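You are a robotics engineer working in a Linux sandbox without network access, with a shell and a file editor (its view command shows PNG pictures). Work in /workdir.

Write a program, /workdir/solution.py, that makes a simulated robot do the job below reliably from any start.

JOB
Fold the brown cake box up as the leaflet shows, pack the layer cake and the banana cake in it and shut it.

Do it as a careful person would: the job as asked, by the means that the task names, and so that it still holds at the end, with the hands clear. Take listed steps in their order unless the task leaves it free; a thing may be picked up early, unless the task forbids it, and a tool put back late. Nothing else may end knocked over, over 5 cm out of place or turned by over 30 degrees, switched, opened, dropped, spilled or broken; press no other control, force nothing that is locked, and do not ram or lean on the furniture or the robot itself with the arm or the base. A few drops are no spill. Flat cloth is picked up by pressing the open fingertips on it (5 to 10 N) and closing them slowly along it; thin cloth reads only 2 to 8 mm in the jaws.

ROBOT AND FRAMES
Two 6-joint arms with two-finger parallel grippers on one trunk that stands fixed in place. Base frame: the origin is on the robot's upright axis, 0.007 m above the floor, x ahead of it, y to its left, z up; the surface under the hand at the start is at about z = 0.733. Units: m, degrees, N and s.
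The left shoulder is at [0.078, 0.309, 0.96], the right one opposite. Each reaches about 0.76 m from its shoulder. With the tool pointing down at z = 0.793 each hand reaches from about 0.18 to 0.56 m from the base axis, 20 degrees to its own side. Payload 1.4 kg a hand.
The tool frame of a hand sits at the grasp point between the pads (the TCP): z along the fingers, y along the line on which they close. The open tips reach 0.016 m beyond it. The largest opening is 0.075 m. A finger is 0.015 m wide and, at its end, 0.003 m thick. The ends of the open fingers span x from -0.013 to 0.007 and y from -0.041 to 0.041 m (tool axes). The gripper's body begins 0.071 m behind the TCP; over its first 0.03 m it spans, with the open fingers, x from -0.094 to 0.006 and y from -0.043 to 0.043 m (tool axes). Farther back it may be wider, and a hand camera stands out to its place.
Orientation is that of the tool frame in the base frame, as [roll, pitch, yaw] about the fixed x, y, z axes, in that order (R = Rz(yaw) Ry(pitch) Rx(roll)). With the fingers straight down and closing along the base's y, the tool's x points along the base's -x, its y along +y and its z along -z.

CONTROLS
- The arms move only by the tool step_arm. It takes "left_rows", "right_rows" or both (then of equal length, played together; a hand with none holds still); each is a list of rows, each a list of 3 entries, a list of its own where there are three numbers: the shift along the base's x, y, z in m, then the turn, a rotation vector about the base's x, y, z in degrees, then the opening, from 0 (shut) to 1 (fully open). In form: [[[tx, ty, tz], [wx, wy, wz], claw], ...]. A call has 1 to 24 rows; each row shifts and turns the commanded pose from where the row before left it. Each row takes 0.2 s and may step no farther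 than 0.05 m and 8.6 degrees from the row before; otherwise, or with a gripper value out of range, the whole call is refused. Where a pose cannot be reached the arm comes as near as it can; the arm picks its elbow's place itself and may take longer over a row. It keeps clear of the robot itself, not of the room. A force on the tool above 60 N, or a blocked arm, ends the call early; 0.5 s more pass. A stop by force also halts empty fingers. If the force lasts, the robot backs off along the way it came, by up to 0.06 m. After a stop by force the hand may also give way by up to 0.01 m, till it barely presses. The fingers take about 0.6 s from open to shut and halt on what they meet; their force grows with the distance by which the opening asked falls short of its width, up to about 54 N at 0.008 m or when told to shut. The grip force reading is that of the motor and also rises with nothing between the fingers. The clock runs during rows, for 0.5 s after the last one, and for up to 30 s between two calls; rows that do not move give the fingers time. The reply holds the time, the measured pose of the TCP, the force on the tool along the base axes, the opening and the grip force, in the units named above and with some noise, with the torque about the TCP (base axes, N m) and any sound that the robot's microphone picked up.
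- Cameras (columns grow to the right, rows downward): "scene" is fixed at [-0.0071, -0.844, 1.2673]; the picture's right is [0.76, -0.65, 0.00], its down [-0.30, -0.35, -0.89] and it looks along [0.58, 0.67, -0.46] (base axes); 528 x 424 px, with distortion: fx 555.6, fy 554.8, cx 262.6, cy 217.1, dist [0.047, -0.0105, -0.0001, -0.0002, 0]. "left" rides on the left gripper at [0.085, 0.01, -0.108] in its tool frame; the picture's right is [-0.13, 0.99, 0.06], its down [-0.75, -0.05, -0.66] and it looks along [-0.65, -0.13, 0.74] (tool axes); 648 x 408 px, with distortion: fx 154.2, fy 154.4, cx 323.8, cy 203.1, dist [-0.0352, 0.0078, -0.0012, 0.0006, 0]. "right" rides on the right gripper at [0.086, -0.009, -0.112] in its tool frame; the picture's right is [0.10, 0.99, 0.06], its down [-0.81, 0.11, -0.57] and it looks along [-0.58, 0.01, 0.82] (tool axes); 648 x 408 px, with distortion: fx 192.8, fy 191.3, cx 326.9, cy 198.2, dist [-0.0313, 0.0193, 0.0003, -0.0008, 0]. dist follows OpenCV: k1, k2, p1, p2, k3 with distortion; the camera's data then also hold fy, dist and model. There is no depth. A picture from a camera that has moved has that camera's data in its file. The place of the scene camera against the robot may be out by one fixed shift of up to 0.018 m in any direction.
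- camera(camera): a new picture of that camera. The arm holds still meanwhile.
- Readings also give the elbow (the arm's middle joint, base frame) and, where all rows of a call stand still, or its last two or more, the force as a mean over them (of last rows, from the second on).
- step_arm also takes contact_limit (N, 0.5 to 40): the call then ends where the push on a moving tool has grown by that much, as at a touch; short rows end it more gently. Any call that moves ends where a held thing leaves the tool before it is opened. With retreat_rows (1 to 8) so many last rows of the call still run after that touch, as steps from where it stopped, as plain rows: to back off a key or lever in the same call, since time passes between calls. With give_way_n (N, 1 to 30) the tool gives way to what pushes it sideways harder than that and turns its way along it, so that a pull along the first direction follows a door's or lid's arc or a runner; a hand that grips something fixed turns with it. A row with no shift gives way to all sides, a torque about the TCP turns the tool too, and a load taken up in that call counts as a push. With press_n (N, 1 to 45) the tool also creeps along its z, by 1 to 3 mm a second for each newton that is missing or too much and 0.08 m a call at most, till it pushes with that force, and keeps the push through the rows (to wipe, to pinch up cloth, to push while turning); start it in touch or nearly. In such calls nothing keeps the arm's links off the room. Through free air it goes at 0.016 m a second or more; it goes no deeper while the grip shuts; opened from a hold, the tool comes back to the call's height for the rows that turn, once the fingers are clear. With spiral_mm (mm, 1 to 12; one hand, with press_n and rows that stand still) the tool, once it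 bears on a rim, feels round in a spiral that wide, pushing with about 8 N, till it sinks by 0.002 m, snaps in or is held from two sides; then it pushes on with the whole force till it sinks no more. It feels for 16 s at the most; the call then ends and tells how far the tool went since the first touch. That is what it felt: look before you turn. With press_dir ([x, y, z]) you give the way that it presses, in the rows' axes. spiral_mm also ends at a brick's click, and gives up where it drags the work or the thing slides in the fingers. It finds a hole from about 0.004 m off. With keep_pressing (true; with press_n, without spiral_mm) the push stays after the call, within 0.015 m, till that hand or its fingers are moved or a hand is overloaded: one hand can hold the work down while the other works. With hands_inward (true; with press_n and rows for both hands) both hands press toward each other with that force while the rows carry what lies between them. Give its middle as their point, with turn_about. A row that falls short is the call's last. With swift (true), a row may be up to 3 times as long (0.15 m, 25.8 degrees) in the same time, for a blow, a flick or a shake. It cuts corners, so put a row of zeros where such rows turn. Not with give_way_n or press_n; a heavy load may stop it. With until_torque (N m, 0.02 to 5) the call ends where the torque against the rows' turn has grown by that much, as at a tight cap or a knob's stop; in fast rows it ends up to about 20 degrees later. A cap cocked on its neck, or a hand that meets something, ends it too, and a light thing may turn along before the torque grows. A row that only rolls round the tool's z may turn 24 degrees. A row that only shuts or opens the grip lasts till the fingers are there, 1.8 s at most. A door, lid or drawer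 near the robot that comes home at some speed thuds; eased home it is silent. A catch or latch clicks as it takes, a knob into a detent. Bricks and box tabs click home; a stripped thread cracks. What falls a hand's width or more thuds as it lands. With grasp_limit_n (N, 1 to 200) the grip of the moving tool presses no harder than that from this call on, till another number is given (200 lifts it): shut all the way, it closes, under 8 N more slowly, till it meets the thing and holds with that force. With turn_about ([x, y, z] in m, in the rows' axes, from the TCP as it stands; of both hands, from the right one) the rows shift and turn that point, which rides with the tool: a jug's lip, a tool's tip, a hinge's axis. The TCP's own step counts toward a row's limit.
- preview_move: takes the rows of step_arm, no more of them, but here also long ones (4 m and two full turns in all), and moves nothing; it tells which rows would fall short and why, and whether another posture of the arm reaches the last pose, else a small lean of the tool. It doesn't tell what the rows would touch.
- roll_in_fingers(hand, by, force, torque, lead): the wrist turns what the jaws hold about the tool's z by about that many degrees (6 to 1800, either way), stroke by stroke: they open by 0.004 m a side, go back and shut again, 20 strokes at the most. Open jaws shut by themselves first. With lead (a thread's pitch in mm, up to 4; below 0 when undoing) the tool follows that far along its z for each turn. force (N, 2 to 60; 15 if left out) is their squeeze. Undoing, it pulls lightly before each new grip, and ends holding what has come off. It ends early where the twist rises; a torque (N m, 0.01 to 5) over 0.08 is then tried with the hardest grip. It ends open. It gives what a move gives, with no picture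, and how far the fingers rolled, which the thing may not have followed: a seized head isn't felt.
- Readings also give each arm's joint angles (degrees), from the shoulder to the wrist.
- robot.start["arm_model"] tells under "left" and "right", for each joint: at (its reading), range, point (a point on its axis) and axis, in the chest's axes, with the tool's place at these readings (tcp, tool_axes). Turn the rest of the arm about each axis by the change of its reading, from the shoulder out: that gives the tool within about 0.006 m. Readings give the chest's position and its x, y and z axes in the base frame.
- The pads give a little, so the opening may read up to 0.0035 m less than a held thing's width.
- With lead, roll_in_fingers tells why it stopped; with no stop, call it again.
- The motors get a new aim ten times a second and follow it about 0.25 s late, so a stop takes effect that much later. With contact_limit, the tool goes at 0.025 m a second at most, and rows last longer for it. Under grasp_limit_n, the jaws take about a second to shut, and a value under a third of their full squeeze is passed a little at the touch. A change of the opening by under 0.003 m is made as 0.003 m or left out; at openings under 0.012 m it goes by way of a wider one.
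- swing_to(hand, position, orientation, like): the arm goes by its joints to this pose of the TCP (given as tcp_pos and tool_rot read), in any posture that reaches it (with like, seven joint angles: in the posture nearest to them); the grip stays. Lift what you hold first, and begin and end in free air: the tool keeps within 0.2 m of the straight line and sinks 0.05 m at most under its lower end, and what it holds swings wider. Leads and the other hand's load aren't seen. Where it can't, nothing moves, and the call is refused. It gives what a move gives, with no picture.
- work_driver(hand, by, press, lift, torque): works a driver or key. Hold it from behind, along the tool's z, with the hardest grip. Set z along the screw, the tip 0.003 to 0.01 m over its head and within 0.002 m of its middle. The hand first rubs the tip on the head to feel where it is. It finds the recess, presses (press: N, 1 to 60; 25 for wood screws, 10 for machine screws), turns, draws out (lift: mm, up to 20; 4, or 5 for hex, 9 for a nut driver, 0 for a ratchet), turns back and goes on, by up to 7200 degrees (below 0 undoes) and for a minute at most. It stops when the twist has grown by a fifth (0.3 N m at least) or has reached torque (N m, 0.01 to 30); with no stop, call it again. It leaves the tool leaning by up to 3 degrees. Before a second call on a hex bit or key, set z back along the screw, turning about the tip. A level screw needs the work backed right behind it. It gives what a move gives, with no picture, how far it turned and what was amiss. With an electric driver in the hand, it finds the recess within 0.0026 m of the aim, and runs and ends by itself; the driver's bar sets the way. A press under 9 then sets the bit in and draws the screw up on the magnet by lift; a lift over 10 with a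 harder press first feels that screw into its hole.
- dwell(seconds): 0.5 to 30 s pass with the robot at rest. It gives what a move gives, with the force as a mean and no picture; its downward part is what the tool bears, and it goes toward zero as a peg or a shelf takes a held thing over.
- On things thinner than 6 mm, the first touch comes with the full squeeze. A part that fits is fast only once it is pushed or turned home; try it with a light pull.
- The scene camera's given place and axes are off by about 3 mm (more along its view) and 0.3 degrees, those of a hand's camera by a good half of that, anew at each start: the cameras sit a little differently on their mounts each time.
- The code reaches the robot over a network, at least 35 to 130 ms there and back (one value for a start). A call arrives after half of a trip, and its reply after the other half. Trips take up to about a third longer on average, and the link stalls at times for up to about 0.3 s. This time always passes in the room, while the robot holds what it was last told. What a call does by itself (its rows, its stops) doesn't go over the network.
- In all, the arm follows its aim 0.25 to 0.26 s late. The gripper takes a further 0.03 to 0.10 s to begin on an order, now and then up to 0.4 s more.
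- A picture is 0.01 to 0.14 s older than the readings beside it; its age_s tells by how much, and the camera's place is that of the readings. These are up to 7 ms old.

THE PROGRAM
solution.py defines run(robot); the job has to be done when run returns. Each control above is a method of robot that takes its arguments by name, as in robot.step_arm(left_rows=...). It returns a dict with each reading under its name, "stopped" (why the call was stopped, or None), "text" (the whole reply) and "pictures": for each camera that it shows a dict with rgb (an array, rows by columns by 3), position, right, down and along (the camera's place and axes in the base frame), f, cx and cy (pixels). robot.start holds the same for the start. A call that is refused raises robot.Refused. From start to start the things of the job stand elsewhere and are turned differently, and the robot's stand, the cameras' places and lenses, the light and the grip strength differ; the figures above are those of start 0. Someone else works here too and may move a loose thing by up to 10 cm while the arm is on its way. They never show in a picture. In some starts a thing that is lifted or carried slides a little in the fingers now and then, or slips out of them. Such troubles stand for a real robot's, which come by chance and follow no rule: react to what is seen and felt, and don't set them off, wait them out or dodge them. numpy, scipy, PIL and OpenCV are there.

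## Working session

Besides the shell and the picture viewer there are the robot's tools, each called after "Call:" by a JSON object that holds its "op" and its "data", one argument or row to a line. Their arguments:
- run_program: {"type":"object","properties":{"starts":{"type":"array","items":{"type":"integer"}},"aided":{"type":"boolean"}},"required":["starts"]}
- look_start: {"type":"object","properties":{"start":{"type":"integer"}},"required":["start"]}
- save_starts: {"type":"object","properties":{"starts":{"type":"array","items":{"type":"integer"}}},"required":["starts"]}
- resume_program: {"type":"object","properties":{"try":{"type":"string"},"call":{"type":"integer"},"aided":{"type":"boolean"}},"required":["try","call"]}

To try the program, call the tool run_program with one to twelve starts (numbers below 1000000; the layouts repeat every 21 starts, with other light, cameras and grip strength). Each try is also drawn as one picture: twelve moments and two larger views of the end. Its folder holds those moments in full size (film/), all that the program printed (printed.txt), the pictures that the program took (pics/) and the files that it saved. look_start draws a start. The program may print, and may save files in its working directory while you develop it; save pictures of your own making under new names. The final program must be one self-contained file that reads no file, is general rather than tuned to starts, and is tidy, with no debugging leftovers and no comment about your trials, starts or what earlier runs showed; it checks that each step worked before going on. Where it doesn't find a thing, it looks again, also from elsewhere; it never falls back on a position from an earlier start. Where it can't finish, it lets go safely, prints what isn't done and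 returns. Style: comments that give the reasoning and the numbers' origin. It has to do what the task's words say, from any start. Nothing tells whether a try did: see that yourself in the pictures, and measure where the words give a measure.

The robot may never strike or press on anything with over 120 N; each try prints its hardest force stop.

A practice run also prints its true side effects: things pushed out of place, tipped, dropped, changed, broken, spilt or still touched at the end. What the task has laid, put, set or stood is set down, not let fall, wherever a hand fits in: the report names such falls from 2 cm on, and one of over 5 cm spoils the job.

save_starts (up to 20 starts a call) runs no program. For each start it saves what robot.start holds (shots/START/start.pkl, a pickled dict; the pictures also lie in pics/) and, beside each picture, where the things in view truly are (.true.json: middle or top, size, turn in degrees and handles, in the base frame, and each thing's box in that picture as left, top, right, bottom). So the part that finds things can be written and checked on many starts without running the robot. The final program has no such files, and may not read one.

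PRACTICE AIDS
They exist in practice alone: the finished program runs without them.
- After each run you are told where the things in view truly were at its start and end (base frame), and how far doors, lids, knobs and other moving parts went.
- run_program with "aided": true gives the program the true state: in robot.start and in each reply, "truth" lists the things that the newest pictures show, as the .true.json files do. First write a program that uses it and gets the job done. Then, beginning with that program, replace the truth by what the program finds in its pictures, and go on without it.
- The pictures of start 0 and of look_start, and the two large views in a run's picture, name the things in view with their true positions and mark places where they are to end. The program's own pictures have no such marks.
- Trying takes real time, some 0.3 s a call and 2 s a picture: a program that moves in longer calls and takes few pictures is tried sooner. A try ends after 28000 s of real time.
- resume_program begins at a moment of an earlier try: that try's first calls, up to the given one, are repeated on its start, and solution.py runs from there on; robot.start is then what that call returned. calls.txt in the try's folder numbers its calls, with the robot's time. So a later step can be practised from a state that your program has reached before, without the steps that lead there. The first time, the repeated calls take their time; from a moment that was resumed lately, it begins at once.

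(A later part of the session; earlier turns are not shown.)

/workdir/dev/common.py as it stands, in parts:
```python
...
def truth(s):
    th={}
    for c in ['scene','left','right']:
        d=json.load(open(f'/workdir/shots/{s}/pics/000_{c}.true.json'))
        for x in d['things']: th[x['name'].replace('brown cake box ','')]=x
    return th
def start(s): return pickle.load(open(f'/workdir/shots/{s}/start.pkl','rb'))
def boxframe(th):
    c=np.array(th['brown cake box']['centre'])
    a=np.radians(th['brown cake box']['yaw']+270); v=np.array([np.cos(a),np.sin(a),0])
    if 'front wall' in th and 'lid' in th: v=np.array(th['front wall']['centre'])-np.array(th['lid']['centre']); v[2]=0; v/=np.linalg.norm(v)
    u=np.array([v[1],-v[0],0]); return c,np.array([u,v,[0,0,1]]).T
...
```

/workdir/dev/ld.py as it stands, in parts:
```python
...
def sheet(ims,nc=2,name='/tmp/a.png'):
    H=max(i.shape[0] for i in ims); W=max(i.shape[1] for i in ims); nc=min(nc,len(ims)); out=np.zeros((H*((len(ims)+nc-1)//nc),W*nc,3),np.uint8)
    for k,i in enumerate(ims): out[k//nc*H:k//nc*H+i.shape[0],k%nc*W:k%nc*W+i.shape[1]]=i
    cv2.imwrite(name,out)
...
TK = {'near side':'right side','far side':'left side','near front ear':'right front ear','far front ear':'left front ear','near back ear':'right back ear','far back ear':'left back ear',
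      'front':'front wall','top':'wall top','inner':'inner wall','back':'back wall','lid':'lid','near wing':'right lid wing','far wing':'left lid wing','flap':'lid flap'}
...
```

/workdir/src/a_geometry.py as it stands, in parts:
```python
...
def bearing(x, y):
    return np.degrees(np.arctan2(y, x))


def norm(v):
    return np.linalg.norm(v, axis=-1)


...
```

```bash
cd /workdir/dev; cat e16.py e17.py e18.py harness.py b.sh ld.py mock.py
```

```text
def tcake(rig, n):
    for cam in ('scene', 'left', None):
        th = REC.truth()
        if n in th: break
        if cam: REC.camera(camera=cam)
    t = th[n]; return pose(rot(EZ, t['yaw']), np.array(t['centre']) + rig.off[:3] / 1000), t
def pack(rig, n, v):
    h = 'left'; sync(rig); K, t = tcake(rig, n); best = None
    for roll in range(-40, 41, 5):
        for pitch in range(-30, 31, 5):
            for s in (1, -1):
                for turn in (0, 180):
                    G = pose(rot(EY, pitch) @ aim(-EZ, s * EY), mm(0, 0, 6)); A = K @ pose(rot(EX, roll)) @ G; B = rig.B @ pose(rot(EZ, turn), mm(0, v, 1.5 + t['size'][2] * 500)) @ G
                    if min(rig.joints_for(h, T)[1] for T in (A, B)) > 5 and rig.joints_for(h, A)[0][2] > 35 and (best is None or 3 * abs(roll) + abs(pitch) < best[0]): best = (3 * abs(roll) + abs(pitch), A, B, roll, pitch)
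    _, A, B, roll, pitch = best; up = lambda z: pose(None, mm(0, 0, z))
    def log(s): t = tcake(rig, n)[1]; OUT.append('%s w%.1f %.1fN %s t%s y%s' % (s, rig.reply['left_grip_width'] * 1000, rig.reply['left_grip_force'], t['centre'], t['tilt'], t['yaw']))
    rig.travel(h, up(40) @ A, 0.075); rig.view(h); rig.move(h, A, speed=0.08); rig.settle(h, 0.002); rig.move(h, gap=0, grasp_limit_n=3); log('grip %d %d' % (roll, pitch))
    rig.move(h, up(80) @ A, speed=0.08); log('up'); rig.view(h); rig.travel(h, up(50) @ B); rig.settle(h, 0.002); log('over'); rig.view(h); rig.move(h, B, speed=0.05); log('down')
    rig.move(h, gap=0.058, grasp_limit_n=200); rig.move(h, up(70) @ B); log('off'); rig.view(h); note(tstate())
Fr = lambda b, l, f: panel_frames(dict(back=b, lid=l, flap=f))
def log(t): OUT.append('%s:%.0f/%.0f/%.0f' % (t, tnow('back'), tnow('lid'), tnow('flap')))
def fb(h): rig = RIG[0]; OUT.append('m%.0f,%.0f,%.0f p%.0f,%.0f,%.0f' % (*rig.miss(h) * 1000, *rig.push[h]))
def grip_front(rig):
    W = lambda s: rig.B @ placed(aim([0.35, 0, -1], [0, s, 0]), mm(-25, 78, 32)); W = W(flip_for(rig, 'left', lambda s: [W(s)]))
    rig.travel('left', W, 0.03); rig.settle('left', 0.002); rig.move('left', gap=0.007); return W
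def raise_lid(rig):
    h = 'right'; sync(rig); grip_front(rig)
    G = lambda s: placed(aim([0.35, 1, 0], [0, 0, s]), mm(0, -287.2 - 22, 0))
    f0 = 68 if MOCK else tnow('flap')
    way = [(0, 0, f0), (0, 0, 100), (7, 5, 100), (12, 10, 100), (18, 17, 100), (25, 21, 100)]
    s = flip_for(rig, h, lambda s: [rig.B @ Fr(*w)['flap'] @ G(s) for w in way]); P = [rig.B @ Fr(*w)['flap'] @ G(s) for w in way]
    rig.travel(h, P[0], 0.04); rig.move(h, gap=0); rig.move(h, P, speed=0.1); rig.reply = rig.robot.dwell(seconds=4); log('lift')
    E = rig.B @ Fr(12, 5, 75)['flap'] @ G(s)
    rig.move(h, E); rig.move(h, gap=0.05); rig.move(h, E @ pose(None, mm(0, 0, -30))); log('rest'); note(tstate())
def shut(rig):
    h = 'right'; sync(rig); W = grip_front(rig)
    b0, l0 = (5, 5) if MOCK else (tnow('back'), tnow('lid')); sync(rig); assert b0 + l0 > 2
    def T(b, l, r, t, off=0): return rig.B @ placed(aim([0.3, sind(t), -cosd(t)], [0, 1, 0]), apply(Fr(b, l, 0)['lid'], mm(-10, -134.5 - r, -3 - off)))
    low = lambda v, z: rig.B @ placed(aim([0.3, sind(58), -cosd(58)], [0, 1, 0]), mm(-10, v, z))
    rig.travel(h, low(-335, 25), 0, 0.17); rig.move(h, low(-310, 6)); rig.settle(h, 0.002); rig.move(h, low(-272, 6), speed=0.08); log('in'); r0 = 138
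    S = lambda v, z: rig.B @ placed(aim([0.2, -1, -0.7], [0, s, 0]), mm(-10, v, z)); s = int(np.sign(W[:3, 1] @ rig.B[:3, 1]))
    for b, l, r, t in [(14, 11, 135, 58), (25, 18, 135, 58), (42, 15, 135, 58), (60, 12, 135, 58), (80, 12, 135, 55), (90, 20, 135, 50), (90, 33, 110, 50), (90, 48, 85, 50), (90, 60, 85, 50)]:
        rig.move(h, [T(b0 + (b - b0) * k, l0 + (l - l0) * k, r0 + (r - r0) * k, t) for k in (0.5, 1)], push=rig.needed(h, 6), speed=0.1); b0, l0, r0 = b, l, r; log('go'); fb(h); assert MOCK or tnow('back') + tnow('lid') > b + l - 20
        if l == 20:
            rig.reply = rig.robot.dwell(seconds=4); rig.move('left', gap=0.03); up = pose(None, mm(0, 0, 35)) @ W; rig.move('left', up)
            rig.move('left', [pose(None, mm(0, 50, 0)) @ up, S(120, 45)]); rig.move('left', S(85, 42), speed=0.06); rig.settle('left', 0.002); note(tstate()); sync(rig)
    note(tstate())
    def fork(l, f, off=0, d1=42, d2=25):
        F = Fr(90, l, f); a = apply(F['lid'], mm(10, -287.2 + d1, -1.5)); b = apply(F['flap'], mm(10, -287.2 - d2, -1.5)); y = unit(b - a)
        return rig.B @ placed(aim(np.cross(y, EX) + [0.2, 0, 0], s * y), (a + b) / 2) @ pose(None, mm(0, 0, -off)), np.linalg.norm(b - a)
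    f0 = 68 if MOCK else tnow('flap'); sync(rig)
    rig.move('left', [S(130, 50), fork(60, f0, 45)[0]], [0, fork(60, f0)[1]]); rig.settle('left', 0.002); rig.move('left', fork(61, f0)[0], speed=0.05); log('fork'); rig.view('scene')
    K = lambda v: rig.B @ placed(aim([0.3, sind(50), -cosd(50)], [0, 1, 0]), mm(10, v, 40))
    rig.move(h, [T(90, 60, 70, 50, 30), T(90, 60, -20, 50, 35), K(-110)], push=Z3); log('off'); rig.move(h, K(-84), speed=0.05); log('stop'); fb(h); note(tstate())
    for l, f in [(61, 80), (62, 92), (64, 104), (69, 104), (73, 103), (77, 101), (80, 98)]:
        rig.moves({'left': (*fork(l, f), rig.needed('left', 7)), 'right': (None, None, rig.needed('right', 7))}, speed=0.05); log('t'); fb('left'); fb('right')
    rig.view('scene'); note(tstate())
    a = lambda l, t, off=0: rig.B @ placed(aim([0.2, -sind(t), -cosd(t)], [0, s, 0]), apply(Fr(90, l, 0)['lid'], mm(10, -287.2 + 42, -1.5 - off)), mm(0, -s * 35, 16))
    rig.contact['left'] = mm(0, -s * 35, 16)
    rig.move('left', a(81, 30), 0.07, Z3); log('open')
    for l in (86, 90, 90): rig.move('left', a(l, 30), push=rig.needed('left', 7), speed=0.05); log('p'); fb('left')
    rig.reply = rig.robot.dwell(seconds=6); note(rig.reply.get('heard'), tstate())
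    rig.move('left', a(90, 30, 70), push=Z3, speed=0.05); log('off'); rig.move(h, K(-130), push=Z3); log('off'); rig.view('scene')
    for _ in range(3): rig.reply = rig.robot.dwell(seconds=15); log('later')
    note(tstate())
def main(robot):
    rig = resumed(robot); h = 'right'
    fold(rig, h, 'flap', 0, 45.8, None); rig.move(h, pose(None, mm(0, 0, 1)) @ rig.goal[h], push=Z3); rig.move(h, gap=0.05); rig.move(h, pose(None, mm(0, 0, 60)) @ rig.goal[h]); note(tstate())
    raise_lid(rig); away(rig, h); rig.move('left', gap=0.03); rig.move('left', pose(None, mm(0, 0, 60)) @ rig.goal['left'])
    pack(rig, 'layer cake', -36); rig.trim['left'] *= 0; shut(rig)
Fr = lambda b, l, f: panel_frames(dict(back=b, lid=l, flap=f))
def log(t): OUT.append('%s:%.0f/%.0f/%.0f' % (t, tnow('back'), tnow('lid'), tnow('flap')))
def fb(h): rig = RIG[0]; OUT.append('m%.0f,%.0f,%.0f p%.0f,%.0f,%.0f' % (*rig.miss(h) * 1000, *rig.push[h]))
def main(robot):
    rig = resumed(robot); h = 'right'; sync(rig); s = int(np.sign(rig.goal['left'][:3, 1] @ rig.B[:3, 1]))
    def T(b, l, r, t, off=0): return rig.B @ placed(aim([0.3, sind(t), -cosd(t)], [0, 1, 0]), apply(Fr(b, l, 0)['lid'], mm(-10, -134.5 - r, -3 - off)))
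    S = lambda v, z: rig.B @ placed(aim([0.2, -1, -0.7], [0, s, 0]), mm(-10, v, z))
    def fork(l, f, off=0, d1=42, d2=30, air=5):
        F = Fr(90, l, f); a = apply(F['lid'], mm(10, -287.2 + d1, -1.5 - air)); b = apply(F['flap'], mm(10, -287.2 - d2, -1.5)); y = unit(b - a)
        return rig.B @ placed(aim(np.cross(y, EX) + [0.2, 0, 0], s * y), (a + b) / 2) @ pose(None, mm(0, 0, -off)), np.linalg.norm(b - a)
    f0 = 68 if MOCK else tnow('flap')
    rig.move('left', S(140, 50)); rig.move('left', S(140, 130)); rig.move('left', *fork(58, f0, 25)); rig.settle('left', 0.003, 1); log('near'); rig.move('left', fork(58, f0)[0], speed=0.05); log('fork'); fb('left')
    K = lambda v: rig.B @ placed(aim([0.3, sind(50), -cosd(50)], [0, 1, 0]), mm(10, v, 40))
    rig.move(h, [T(90, 60, 70, 50, 30), T(90, 60, -20, 50, 35), K(-110)], push=Z3); log('off'); rig.move(h, K(-84), speed=0.05); log('stop'); fb(h); note(tstate())
    for l, f in [(57, 80), (56, 95), (55, 110), (55, 118), (55, 118), (62, 116), (68, 114), (73, 112), (77, 108), (80, 104)]:
        rig.contact['left'] = TIP + [0, s * fork(l, f)[1] / 2, 0]
        rig.moves({'left': (*fork(l, f), rig.needed('left', 8)), 'right': (None, None, rig.needed('right', 8))}, speed=0.05); log('t'); fb('left'); fb('right')
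    rig.view('scene'); note(tstate())
    a = lambda l, t, g=70, off=0: rig.B @ placed(aim([0.2, -sind(t), -cosd(t)], [0, s, 0]), apply(Fr(90, l, 0)['lid'], mm(10, -287.2 + 42, -1.5 - off)), mm(0, -s * g / 2, 16))
    rig.contact['left'] = mm(0, -s * 35, 16)
    rig.moves({'left': (a(81, 30), 0.07, -1.5 * EZ), 'right': (None, None, Z3)}); log('open')
    for l in (86, 90, 90): rig.move('left', a(l, 30), push=rig.needed('left', 7), speed=0.05); log('p'); fb('left')
    rig.reply = rig.robot.dwell(seconds=6); note(rig.reply.get('heard'), tstate())
    rig.move('left', a(90, 30, 70, 90), push=Z3, speed=0.05); log('off'); rig.move(h, K(-130), push=Z3); log('off'); rig.view('scene'); rig.view('left')
    for _ in range(3): rig.reply = rig.robot.dwell(seconds=15); log('later')
    note(tstate())
Fr = lambda b, l, f: panel_frames(dict(back=b, lid=l, flap=f))
def log(t): OUT.append('%s:%.0f/%.0f/%.0f' % (t, tnow('back'), tnow('lid'), tnow('flap')))
def fb(h): rig = RIG[0]; OUT.append('m%.0f,%.0f,%.0f p%.0f,%.0f,%.0f' % (*rig.miss(h) * 1000, *rig.push[h]))
def main(robot):
    rig = resumed(robot); h = 'right'; sync(rig); s = int(np.sign(rig.goal['left'][:3, 1] @ rig.B[:3, 1]))
    a = lambda l, off=0: rig.B @ placed(aim([0.2, -sind(20), -cosd(20)], [0, s, 0]), apply(Fr(90, l, 0)['lid'], mm(0, -287.2 + 30, -1.5 - off)))
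    K = lambda v: rig.B @ placed(aim([0.3, sind(50), -cosd(50)], [0, 1, 0]), mm(0, v, 40))
    S = lambda v, z: rig.B @ placed(aim([0.2, -1, -0.7], [0, s, 0]), mm(0, v, z))
    rig.contact['left'] = TIP; rig.move('left', a(78, 40), 0); rig.move('left', a(78, 0))
    for l in (86, 90, 90, 91): rig.move('left', a(l), push=rig.needed('left', 8), speed=0.05); log('p'); fb('left'); OUT.append(rig.reply.get('heard'))
    rig.reply = rig.robot.dwell(seconds=6); rig.move('left', a(90, 50), push=Z3); log('off'); rig.reply = rig.robot.dwell(seconds=15); note(tstate()); rig.view('scene'); rig.view('left'); sync(rig)
    rig.move('left', S(120, 100)); rig.move('left', S(110, 40)); rig.moves({'left': (S(84, 40), 0, Z3), 'right': (K(-86), 0, Z3)}, speed=0.05)
    for F in (4, 8): rig.moves({'left': (None, 0, -F * rig.B[:3, 1]), 'right': (K(-84), 0, F * rig.B[:3, 1])}); log('sq')
    rig.reply = rig.robot.dwell(seconds=8); note(tstate())
    rig.moves({'left': (S(120, 50), 0, Z3), 'right': (K(-120), 0, Z3)}, speed=0.05); log('off')
    for _ in range(3): rig.reply = rig.robot.dwell(seconds=30); log('later')
    for k in SIDE: away(rig, k)
    rig.view('scene'); note(tstate())

import pickle, traceback, time
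class Rec:
    """Development only: records every call and reply."""
    def __init__(self, robot):
        self.r = robot; self.start = robot.start; self.Refused = robot.Refused
        self.log = [('start', {}, robot.start)]
        self.last = robot.start
    def __getattr__(self, name):
        def f(**kw):
            out = getattr(self.r, name)(**kw)
            self.log.append((name, kw, out)); self.last = out
            return out
        return f
    def truth(self):
        return {x['name'].replace('brown cake box ', ''): x for x in self.last.get('truth', [])}
NOTES = []
RIG = []
STATES = {}
FIRST = 0
BLOB = None
REC = None
OUT = []
def note(*a):
    a = (*OUT, *a); OUT.clear()
    if RIG: STATES[FIRST + len(REC.log) - 1] = pickle.dumps({k: v for k, v in vars(RIG[0]).items() if k not in ('robot', 'belief')} | dict(belief=vars(RIG[0].belief)))
    NOTES.append('[%d] ' % (FIRST + len(REC.log) - 1) + ' '.join(str(np.round(x, 4)) if isinstance(x, (np.ndarray, float)) else str(x) for x in a))
SHORT = {'right side': 'RS', 'left side': 'LS', 'right front ear': 'RFE', 'left front ear': 'LFE', 'right back ear': 'RBE', 'left back ear': 'LBE',
         'front wall': 'FW', 'wall top': 'WT', 'inner wall': 'IW', 'back wall': 'BW', 'lid': 'LID', 'right lid wing': 'RW', 'left lid wing': 'LW', 'lid flap': 'FL'}
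def tstate():
    th = REC.truth(); b = th.get('brown cake box')
    s = 'box %s %s t%s ' % (b['centre'], b['yaw'], b['tilt']) if b else ''
    return s + ' '.join('%s=%.0f' % (v, th[k]['now']) for k, v in SHORT.items() if k in th and abs(th[k]['now']) > 0.4)
def run(robot):
    global REC
    REC = Rec(robot)
    np.set_printoptions(precision=4, suppress=True, linewidth=200)
    try:
        main(REC)
    except Exception:
        import sys; e = sys.exc_info(); note('EXC', repr(e[1]), ' < '.join('%s:%d' % (f.name, f.lineno) for f in traceback.extract_tb(e[2])[:0:-1])); print(NOTES[-1])
    finally:
        pickle.dump([None] * FIRST + REC.log, open('log.pkl', 'wb')); pickle.dump(STATES, open('states.pkl', 'wb'))
        open('notes.txt', 'w').write('\n'.join(NOTES) + '\n')
def resumed(robot):
    import base64, zlib
    rig = Rig(robot); st = pickle.loads(zlib.decompress(base64.b64decode(BLOB)))
    vars(rig.belief).update(st.pop('belief')); st.pop('reply', None); vars(rig).update(st); RIG.append(rig)
    return rig
#!/bin/bash
cd /workdir/dev; cat kin.py model.py est.py rig.py harness.py x.py y.py $@ > ../solution.py; python3 -c "import sys; sys.path.insert(0,'..'); import solution"; date +%T
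import glob,pickle,json,sys,time
for f in sorted(glob.glob('/workdir/src/[a-y]_*.py')): exec(compile(open(f).read(),f,'exec'))
np.set_printoptions(precision=1,suppress=True,linewidth=200)
def rundir(run): return sorted(glob.glob('/workdir/runs/%s*'%('' if run=='.' else run)),key=lambda s:int(s.split('/')[-1].split('_')[0]))[-1]
def load(run): return pickle.load(open(rundir(run)+'/log.pkl','rb'))
def reading(log,i):
    while 'left_tcp_pos' not in log[i][2]: i-=1
    return log[i][2]
def sheet(ims,nc=2,name='/tmp/a.png'):
    H=max(i.shape[0] for i in ims); W=max(i.shape[1] for i in ims); nc=min(nc,len(ims)); out=np.zeros((H*((len(ims)+nc-1)//nc),W*nc,3),np.uint8)
    for k,i in enumerate(ims): out[k//nc*H:k//nc*H+i.shape[0],k%nc*W:k%nc*W+i.shape[1]]=i
    cv2.imwrite(name,out)
from common import truth,start,boxframe
import common
TK = {'near side':'right side','far side':'left side','near front ear':'right front ear','far front ear':'left front ear','near back ear':'right back ear','far back ear':'left back ear',
      'front':'front wall','top':'wall top','inner':'inner wall','back':'back wall','lid':'lid','near wing':'right lid wing','far wing':'left lid wing','flap':'lid flap'}
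def tplace(th):
    b = th['brown cake box']; yaw = (b['yaw'] + 360) % 360 - 180
    pts = [(np.array(th[k]['pivot']) - b['centre'], a) for k, a in (('left side', 0), ('front wall', 90), ('right side', 180), ('back wall', 270)) if k in th]
    d = [((bearing(p[0], p[1]) - a - yaw + 180) % 360 - 180) for p, a in pts]
    return np.r_[np.array(b['centre']) * 1000, yaw + np.clip(np.sum(d) / (len(d) + 1),-.5,.5)]
def overlay(b,v,label=''):
    im=np.clip(v.rgb[...,::-1]*(0.55+0.45*v.clear[...,None]),0,255).astype(np.uint8).copy(); T=inv(b.camera(v)); fr=b.frames(b.x)
    for n in PANELS: cv2.polylines(im,[np.int32(16*v.project(apply(T@fr[n],RIMS[n])))],True,(255,120,0),1,cv2.LINE_AA,4)
    for p in b.outline(v,T,fr)[2]: cv2.circle(im,tuple(np.int32(16*p)),16,(0,255,0),-1,cv2.LINE_AA,4)
    if v.name!='scene': im=im[::-1,::-1].copy()
    cv2.putText(im,label,(4,16),0,0.55,(0,255,255),2); return im
"""Kinematics-only stand-in for the robot, to catch unreachable poses and typos before a real try."""
import sys,os; sys.path.insert(0,'/workdir'); sys.path.insert(0,'/workdir/dev')
from common import *
import solution as S
class Mock:
    class Refused(Exception): pass
    def __init__(s,n):
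        s.start=start(n); s.start['truth']=list(truth(n).values())
        if S.BLOB: p=s.start['pictures']; s.start=pickle.load(open('/tmp/ckreply.pkl','rb')); s.start['pictures']=p; s.start['stopped']=None
        s.T={h:S.read_pose(h,s.start) for h in S.SIDE}; s.r=dict(s.start); s.r['text']='time_s'
    def step_arm(s,**kw):
        r=dict(s.r)
        for h in S.SIDE:
            for t,w,g in kw.get(h+'_rows',[]):
                s.T[h]=S.pose(S.rot(w,np.linalg.norm(w))@s.T[h][:3,:3],s.T[h][:3,3]+t); r[h+'_grip_width']=g*0.075
            q=S.solve(h,s.T[h])[0]; k=-S.SIDE[h]
            r[h+'_joint angles']=[k*q[0],q[1],0,q[2],q[3],90+k*q[4],k*q[5]]; r[h+'_tcp_pos']=s.T[h][:3,3]
            r[h+'_tool_rot']=S.Rotation.from_matrix(s.T[h][:3,:3]).as_euler('xyz',degrees=True)
        s.r=r; return r
    def dwell(s,**kw): return s.r
    def camera(s,camera):
        p=dict(s.start['pictures'][camera]); p['rgb']=p['rgb']*0
        return {'pictures':{camera:p},'truth':s.start['truth'],'text':'','stopped':None}
S.MOCK=True; os.chdir('/tmp'); S.run(Mock(int(sys.argv[1]))); print('mock done',len(S.REC.log))
```

```bash
cd /workdir/dev; cat common.py t_find.py t_track.py pic.py lg.py n.sh ck.py; ls ../runs | tail -5; ls ../runs/042*; ls ../shots/5 ../shots/5/pics
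```

```text
import json,pickle,numpy as np
def truth(s):
    th={}
    for c in ['scene','left','right']:
        d=json.load(open(f'/workdir/shots/{s}/pics/000_{c}.true.json'))
        for x in d['things']: th[x['name'].replace('brown cake box ','')]=x
    return th
def start(s): return pickle.load(open(f'/workdir/shots/{s}/start.pkl','rb'))
def boxframe(th):
    c=np.array(th['brown cake box']['centre'])
    a=np.radians(th['brown cake box']['yaw']+270); v=np.array([np.cos(a),np.sin(a),0])
    if 'front wall' in th and 'lid' in th: v=np.array(th['front wall']['centre'])-np.array(th['lid']['centre']); v[2]=0; v/=np.linalg.norm(v)
    u=np.array([v[1],-v[0],0]); return c,np.array([u,v,[0,0,1]]).T
import cv2
def project(cam,P):
    P=np.asarray(P,float); d=P-cam['position']
    z=d@cam['along']; x=d@cam['right']/z; y=d@cam['down']/z
    k1,k2,p1,p2,k3=cam['dist']; r2=x*x+y*y; f=1+k1*r2+k2*r2*r2+k3*r2**3
    xd=x*f+2*p1*x*y+p2*(r2+2*x*x); yd=y*f+p1*(r2+2*y*y)+2*p2*x*y
    return np.stack([cam['cx']+cam['f']*xd,cam['cy']+cam['fy']*yd],-1)
from ld import *
for s in range(40):
    st=start(s); c,R=boxframe(truth(s)); t=np.r_[c*1000,bearing(*R[:2,0])]
    b=find_blank([View(n,st['pictures'][n],st) for n in ('scene','right','left')])
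    if b is None or abs(b.place-t).max()>12: print(s,b and b.place-t)
from ld import *
import copy
rng=np.random.default_rng(0)
def views(run):
    log=load(run); th={}
    for i,x in enumerate(log):
        if not x: continue
        th=th|{t['name'].replace('brown cake box ',''):t for t in x[2].get('truth',[])}
        if x[0]=='camera':
            n=x[1]['camera']; yield i,View(n,x[2]['pictures'][n],reading(log,i)),th
st=load('024')[0][2]; b=find_blank([View(n,st['pictures'][n],st) for n in ('scene','right','left')])
for i,v,th in views('024'):
    if i<28: print('%.2f'%b.update([b.prepare(v)],[STEADY],WIDE),end=' '); t0=tplace(th)
b.freeze(); off=b.place-t0; print(off); ims=[]; E={}
for run in sys.argv[1].split(','):
  for i,v,th in views(run):
    if i<28: continue
    c=copy.deepcopy(b); t=tplace(th)+off; c.place[:]=t+rng.normal(size=4)*[10,10,0,3]; c.jostle(12); tf={}
    for k in CREASES:
        tf[k]=a=th[TK[k]]['now'] if TK[k] in th else 0
        if abs(a)>3 and k not in('top',): c.expect(k,a+rng.normal()*5,8)
        else: c.expect(k,a,0.3)
    t1=time.time(); sh=c.update([c.prepare(v)],[STEADY]); dt=time.time()-t1; sg=np.sqrt(np.diag(c.cov))
    o=' '.join('%s%+.0f'%(''.join(w[0] for w in k.split()),c.folds[k]-tf[k]) for j,k in enumerate(CREASES) if abs(tf[k])>3 and sg[54+j]<2.5 and k!='top')
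    print(run,i,v.name[0],'%.2f'%sh,*['%.0f'%e for e in (c.place-t)[[0,1,3]]],o,end=' | ')
    if '%s:%d'%(run,i) in sys.argv[2:]: ims.append(overlay(c,v,'%s %d'%(run,i)))
print(dt)
if ims: sheet(ims)
"""pic.py RUN name[:x0,y0,x1,y1] ... : montage of a run's pictures (hand pictures upright) to /tmp/a.png"""
import sys,glob,cv2,numpy as np
d=sorted(glob.glob('/workdir/runs/%s*'%(sys.argv[1] if sys.argv[1]!='.' else '')),key=lambda s:int(s.split('/')[-1].split('_')[0]))[-1]
ims=[]
import pickle; log=pickle.load(open(d+'/log.pkl','rb'))
for a in sys.argv[2:]:
    n,*c=a.split(':')
    if n[0]=='f': f='film'; im=cv2.imread(glob.glob(d+'/film/%s_*.png'%n[1:])[0])
    else:
        i=int(n.rstrip('lrs')); want=n[-1] if n[-1] in 'lrs' else 'lrs'
        while not [k for k in log[i][2]['pictures'] if k[0] in want]: i+=1
        f=[k for k in log[i][2]['pictures'] if k[0] in want][0]; im=log[i][2]['pictures'][f]['rgb'][...,::-1]; n='%d %s'%(i,f)
    if 'left' in f or 'right' in f: im=im[::-1,::-1]
    if c: x0,y0,x1,y1=map(int,c[0].split(',')); im=im[y0:y1,x0:x1]
    s=min(600/im.shape[1],430/im.shape[0]); im=cv2.resize(im,None,fx=s,fy=s,interpolation=cv2.INTER_CUBIC)
    cv2.putText(im,n,(4,16),0,0.55,(0,255,255),2); ims.append(im)
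H=max(i.shape[0] for i in ims); W=max(i.shape[1] for i in ims); nc=min(len(ims),2 if len(ims)<=4 else 3)
out=np.zeros((H*((len(ims)+nc-1)//nc),W*nc,3),np.uint8)
for k,i in enumerate(ims): out[k//nc*H:k//nc*H+i.shape[0],k%nc*W:k%nc*W+i.shape[1]]=i
cv2.imwrite('/tmp/a.png',out)
"""lg.py RUN hand a b key..."""
import sys,glob,pickle,numpy as np
d=sorted(glob.glob('/workdir/runs/%s*'%(sys.argv[1] if sys.argv[1]!='.' else '')),key=lambda s:int(s.split('/')[-1].split('_')[0]))[-1]
log=pickle.load(open(d+'/log.pkl','rb')); h=sys.argv[2]
for i in range(int(sys.argv[3]),min(len(log),int(sys.argv[4]))):
    n,k,r=log[i]
    if h+'_grip_width' not in r: continue
    t={x['name'].replace('brown cake box ',''):x for x in r.get('truth',[])}; rows=k.get(h+'_rows')
    print(i,n[:2],rows and '%d g%.1f'%(len(rows),rows[-1][2]*75),'w%.1f %.0fN'%(r[h+'_grip_width']*1e3,r[h+'_grip_force']),*np.round(np.array(r[h+'_tcp_pos'])*1e3).astype(int),'F',*np.round(r[h+'_wrist_force']).astype(int),
      '|',*[t[x]['now'] if x in t else '-' for x in sys.argv[5:]],*([*np.round(np.array(t['brown cake box']['centre'])*1e3).astype(int),t['brown cake box']['tilt']] if 'brown cake box' in t else []),'STOP' if r['stopped'] else '')
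#!/bin/bash
# print the notes of the newest run (or of the given one)
d=${1:-$(ls -d /workdir/runs/* | sort -V | tail -1)}; echo $d; sed -E 's/ +/ /g; s/\[ /[/g; s/ \]/]/g; s/ [RL](FE|S|BE)=(89|90|91)//g; s/ FW=(89|90)//' $d/notes.txt
"""ck.py RUN CALL: writes ckpt.py, the program's state at that call, for resume_program."""
import sys,glob,pickle,base64,zlib,os,numpy as np
d=glob.glob('/workdir/runs/%s*'%sys.argv[1])[0]; c=int(sys.argv[2]); log=pickle.load(open(d+'/log.pkl','rb'))
if os.path.exists(d+'/states.pkl'): st=pickle.loads(pickle.load(open(d+'/states.pkl','rb'))[c])
else:
    from cmdtrack import *
    sys.path.insert(0,'/workdir'); import solution as S
    o=pickle.load(open(d+'/rig.pkl','rb')); b=S.Belief(); b.x=o['x']; r=log[c][2]; C=track(log)[c]
    st=dict(belief=dict(x=o['x'],cov=o['cov']),off=o['off'],command=C,ordered=dict(C),goal={h:b.correction(h,joints(h,r))@read_pose(h,r) for h in SIDE},gap={h:r[h+'_grip_width'] for h in SIDE})
st.pop('reply',None)
i=c
while 'left_tcp_pos' not in log[i][2]: i-=1
pickle.dump(log[i][2],open('/tmp/ckreply.pkl','wb'))
open('/workdir/dev/ckpt.py','w').write('FIRST = %d\nBLOB = %r\n'%(c,base64.b64encode(zlib.compress(pickle.dumps(st)))))
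038_start5
039_start5
040_start5
041_start5
042_start5
calls.txt
film
film.png
log.pkl
notes.txt
pics
printed.txt
solution.py
states.pkl
../shots/5:
pics
start.pkl

../shots/5/pics:
000_left.json
000_left.png
000_left.true.json
000_right.json
000_right.png
000_right.true.json
000_scene.json
000_scene.png
000_scene.true.json
```

View /workdir/start0/pics/000_scene.png

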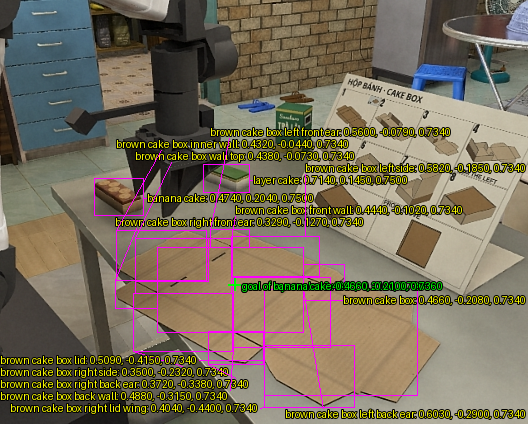

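```bash
cd /workdir/dev; cat tab.py | head -20; python3 - <<'E'
from ld import *
for s in range(42):
    if s>=40: break
    th=truth(s); c,R=boxframe(th)
    o='%2d box %3.0f %4.0f %3.0f z%.0f'%(s,c[0]*1e3,c[1]*1e3,bearing(*R[:2,0]),c[2]*1e3)
    for k,t in th.items():
        if k in TK.values() or k=='brown cake box': continue
        o+=' | %s %3.0f %4.0f %4.0f'%(k[:6],t['centre'][0]*1e3,t['centre'][1]*1e3,(t['yaw']+90)%180-90) + (' %d %d %d'%tuple(np.array(t['size'])*1e3) if 'cake' in k else '')
    print(o)
print(truth(0)['layer cake']); print(truth(0)['banana cake'])
E
```

```text
import sys,glob,pickle,numpy as np
log=pickle.load(open(glob.glob('/workdir/runs/%s*'%sys.argv[1])[0]+'/log.pkl','rb')); last=None
for i in eval(sys.argv[2]):
    if i>=len(log): break
    r=log[i][2]; t={x['name'].replace('brown cake box ',''):x for x in r.get('truth',[])}
    if not all(k in t for k in('front wall','wall top','inner wall')) or 'left_grip_width' not in r: continue
    a=np.array([t[k]['now'] for k in('front wall','wall top','inner wall')]); c=np.radians(np.cumsum(a)); L=np.array([53,6.8,54.1])
    if last is not None and np.abs(a-last).max()<0.15 and not r.get('heard'): continue
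    last=a; print(i,a,'tab %.1f %.2f'%(81.5+L@np.cos(c),L@np.sin(c)),'hinge %.1f'%(81.5+L[:2]@np.cos(c[:2])),'w%.1f %.0fN'%(r['left_grip_width']*1e3,r['left_grip_force']),r.get('heard',''))Traceback (most recent call last):
  File "<stdin>", line 8, in <module>
KeyError: 'centre'
```

```bash
cd /workdir/dev; python3 - <<'E'
from ld import *
ims=[]
for s in (1,3,7,12,18,26):
    im=start(s)['pictures']['scene']['rgb'][...,::-1].copy(); cv2.putText(im,str(s),(4,16),0,0.6,(0,255,255),2); ims.append(im)
sheet(ims,3)
E
```

```text
(no output)
```

View /tmp/a.png

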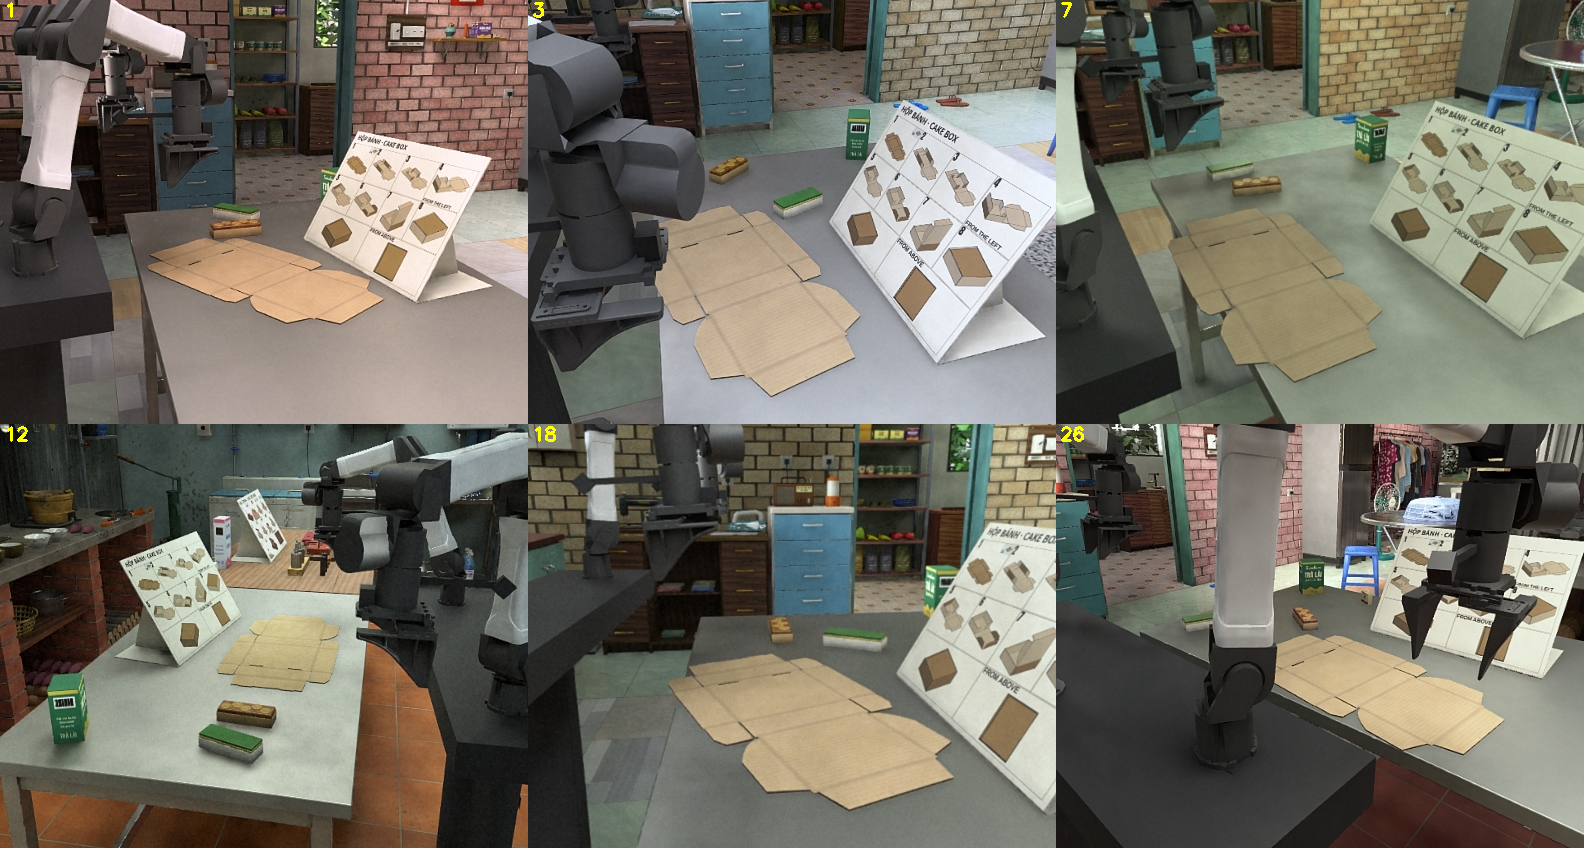

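```bash
cd /workdir/dev; python3 - <<'E'
from ld import *
for s in range(40):
    th=truth(s); c,R=boxframe(th)
    o='%2d box %3.0f %4.0f %3.0f z%.0f'%(s,c[0]*1e3,c[1]*1e3,bearing(*R[:2,0]),c[2]*1e3)
    for k,t in sorted(th.items()):
        if k in TK.values() or k=='brown cake box' or 'centre' not in t: continue
        o+=' | %s %3.0f %4.0f %4.0f'%(k[:3],t['centre'][0]*1e3,t['centre'][1]*1e3,(t['yaw']+90)%180-90)
    print(o)
print(truth(0)['layer cake']); print(truth(0)['banana cake']); print([t for t in truth(0).values() if 'centre' not in t])
S=np.array([[truth(s)[k]['size'] for k in ('layer cake','banana cake')] for s in range(40) if 'layer cake' in truth(s) and 'banana cake' in truth(s)])*1e3; print(S.min(0),S.max(0),S.mean(0))
E
```

```text
 0 box 466 -208  12 z734 | ban 474  204  -89 | lay 714  145  -81
 1 box 454 -124  26 z749 | ban 528   94   -2 | lay 576  234  -52
 2 box 519 -135 -19 z742 | ban 480  166   46 | lay 713  225   43
 3 box 466  -52  15 z744 | ban 521  329   43 | lay 653  106   23
 4 box 497 -177  -6 z749 | ban 424   81   56 | lay 594  111   62
 5 box 488 -129  -6 z746 | ban 654  120   58 | lay 450  303  -19
 6 box 479  -88  51 z739 | ban 517  452  -24 | lay 589  227  -31
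 7 box 389 -125  -1 z747 | ban 524  162  -14 | lay 504  298    3
 8 box 466  -64   1 z733 | ban 583  315   67 | lay 562  188  -39
 9 box 479 -159 -15 z739 | ban 616  241   37 | lay 627   62  -44
10 box 405 -258  10 z735 | ban 528   32   28 | lay 583  160   40
11 box 489  -79   3 z749 | ban 646  283   78 | lay 625  158   -6
12 box 505 -137  -4 z739 | ban 537  208   -7 | lay 547  326  -21
13 box 477 -186  22 z737 | ban 524   66   14 | lay 660   94  -74
14 box 421 -283 -42 z743 | ban 690  215   -5 | lay 476  -13  -19
15 box 448 -247 -11 z738 | ban 531  154    1 | lay 416    7  -34
16 box 391 -223 -10 z749 | ban 639  100   77 | lay 436   25   32
17 box 459 -213  20 z735 | ban 686  274  -34 | lay 483  110   89
18 box 482 -217  25 z748 | ban 500  139  -86 | lay 657   47  -26
19 box 424 -349  10 z748 | ban 473   77   67 | lay 490  -60   20
20 box 463 -150   1 z733 | ban 630  113   -8 | lay 386   78   21
21 box 466 -208  12 z734 | ban 474  204  -89 | lay 714  145  -81
22 box 454 -124  26 z749 | ban 528   93   -2 | lay 576  234  -52
23 box 519 -135 -19 z742 | ban 480  166   46 | lay 713  225   43
24 box 466  -52  15 z744 | ban 521  329   43 | lay 653  106   23
25 box 497 -177  -6 z749 | ban 424   81   56 | lay 594  111   62
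26 box 488 -129  -6 z746 | ban 654  120   58 | lay 450  303  -19
27 box 479  -88  51 z739 | ban 517  452  -24 | lay 589  227  -31
28 box 389 -125  -1 z747 | ban 524  162  -14 | lay 504  299    3
29 box 466  -64   1 z733 | ban 583  315   67 | lay 562  188  -39
30 box 479 -159 -15 z739 | ban 616  241   37 | lay 627   62  -44
31 box 405 -258  10 z735 | ban 528   32   28 | lay 583  160   40
32 box 489  -79   3 z749 | ban 645  283   78 | lay 625  158   -6
33 box 505 -137  -4 z739 | ban 537  208   -7 | lay 547  326  -21
34 box 477 -186  22 z737 | ban 524   66   14 | lay 660   94  -74
35 box 421 -283 -42 z743 | ban 690  215   -5 | lay 476  -13  -19
36 box 448 -247 -11 z738 | ban 531  154    1 | lay 416    7  -34
37 box 391 -223 -10 z749 | ban 639  100   77 | lay 436   25   32
38 box 459 -213  20 z735 | ban 686  274  -34 | lay 483  110   89
39 box 482 -217  25 z748 | ban 500  139  -86 | lay 657   47  -26
{'name': 'layer cake', 'centre': [0.714, 0.145, 0.75], 'size': [0.128, 0.047, 0.033], 'yaw': 99.0, 'tilt': 0, 'foot_top_z': [0.733, 0.766], 'box': [461, 272, 489, 293]}
{'name': 'banana cake', 'centre': [0.474, 0.204, 0.75], 'size': [0.128, 0.047, 0.033], 'yaw': 91.0, 'tilt': 0, 'foot_top_z': [0.733, 0.766], 'box': [496, 202, 591, 231]}
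[{'name': 'brown cake box inside', 'top': [0.466, -0.21, 0.736], 'size': [0.156, 0.126], 'yaw': -168.0}]
[[116.  43.  29.]
 [116.  43.  29.]] [[132.  49.  34.]
 [132.  49.  34.]] [[123.5  46.   31.2]
 [123.5  46.   31.2]]
```

```bash
cd /workdir/dev; python3 - <<'E'
from ld import *
from collections import Counter
print(Counter(str(truth(s)['brown cake box']['size'])+str(truth(s).get('inside',{}).get('size')) for s in range(40)))
print([(s,int(truth(s)['layer cake']['size'][0]*1e3),int(truth(s)['banana cake']['size'][0]*1e3)) for s in range(40)])
print([round(1e3*norm(np.subtract(truth(s)['lid flap']['pivot'],truth(s)['inner wall']['pivot']))) for s in range(40) if 'lid flap' in truth(s) and 'inner wall' in truth(s)])
for s in (0,5,12,26): r=start(s); print(s,r['left_tcp_pos'],r['right_tcp_pos'],r['chest position'],{k:(v['rgb'].shape,round(v['f'])) for k,v in r['pictures'].items()})
print([round(start(s)['pictures']['left']['f']) for s in range(40)])
print(np.array([start(s)['left_tcp_pos']+start(s)['right_tcp_pos'] for s in range(40)]).min(0)*1e3, np.array([start(s)['left_tcp_pos']+start(s)['right_tcp_pos'] for s in range(40)]).max(0)*1e3)
E
```

```text
Counter({'[0.183, 0.163, 0.003][0.156, 0.126]': 40})
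[(0, 128, 128), (1, 129, 129), (2, 132, 132), (3, 116, 116), (4, 121, 121), (5, 118, 118), (6, 123, 123), (7, 126, 126), (8, 117, 117), (9, 129, 129), (10, 127, 127), (11, 124, 124), (12, 120, 120), (13, 124, 124), (14, 117, 117), (15, 131, 131), (16, 118, 118), (17, 116, 116), (18, 128, 128), (19, 121, 121), (20, 131, 131), (21, 128, 128), (22, 129, 129), (23, 132, 132), (24, 116, 116), (25, 121, 121), (26, 118, 118), (27, 123, 123), (28, 126, 126), (29, 117, 117), (30, 129, 129), (31, 127, 127), (32, 124, 124), (33, 120, 120), (34, 124, 124), (35, 117, 117), (36, 131, 131), (37, 118, 118), (38, 116, 116), (39, 128, 128)]
[429, 429]
0 [0.2783, 0.4392, 0.9891] [0.3305, -0.2165, 0.9444] [0.0, 0.0001, 0.9599] {'scene': ((424, 528, 3), 556), 'right': ((408, 648, 3), 193), 'left': ((408, 648, 3), 154)}
5 [0.2609, 0.4668, 0.9746] [0.2983, -0.1502, 1.0108] [0.0, 0.0, 0.9599] {'scene': ((424, 528, 3), 463), 'right': ((408, 648, 3), 185), 'left': ((408, 648, 3), 234)}
12 [0.2403, 0.4877, 1.0073] [0.3507, -0.4905, 0.9457] [0.0001, -0.0001, 0.9598] {'scene': ((424, 528, 3), 568), 'right': ((408, 648, 3), 198), 'left': ((408, 648, 3), 188)}
26 [0.2593, 0.4691, 0.9552] [0.2633, -0.4605, 0.9553] [-0.0001, -0.0, 0.9601] {'scene': ((424, 528, 3), 423), 'right': ((408, 648, 3), 196), 'left': ((408, 648, 3), 205)}
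[154, 237, 224, 194, 192, 234, 178, 198, 174, 192, 180, 262, 188, 146, 172, 196, 184, 151, 202, 169, 183, 183, 196, 232, 198, 240, 205, 190, 220, 177, 192, 186, 200, 195, 164, 205, 179, 174, 205, 146]
[ 229.8  111.7  944.3  230.1 -555.4  943.4] [ 364.8  565.5 1018.5  387.2  -82.8 1022.7]
```

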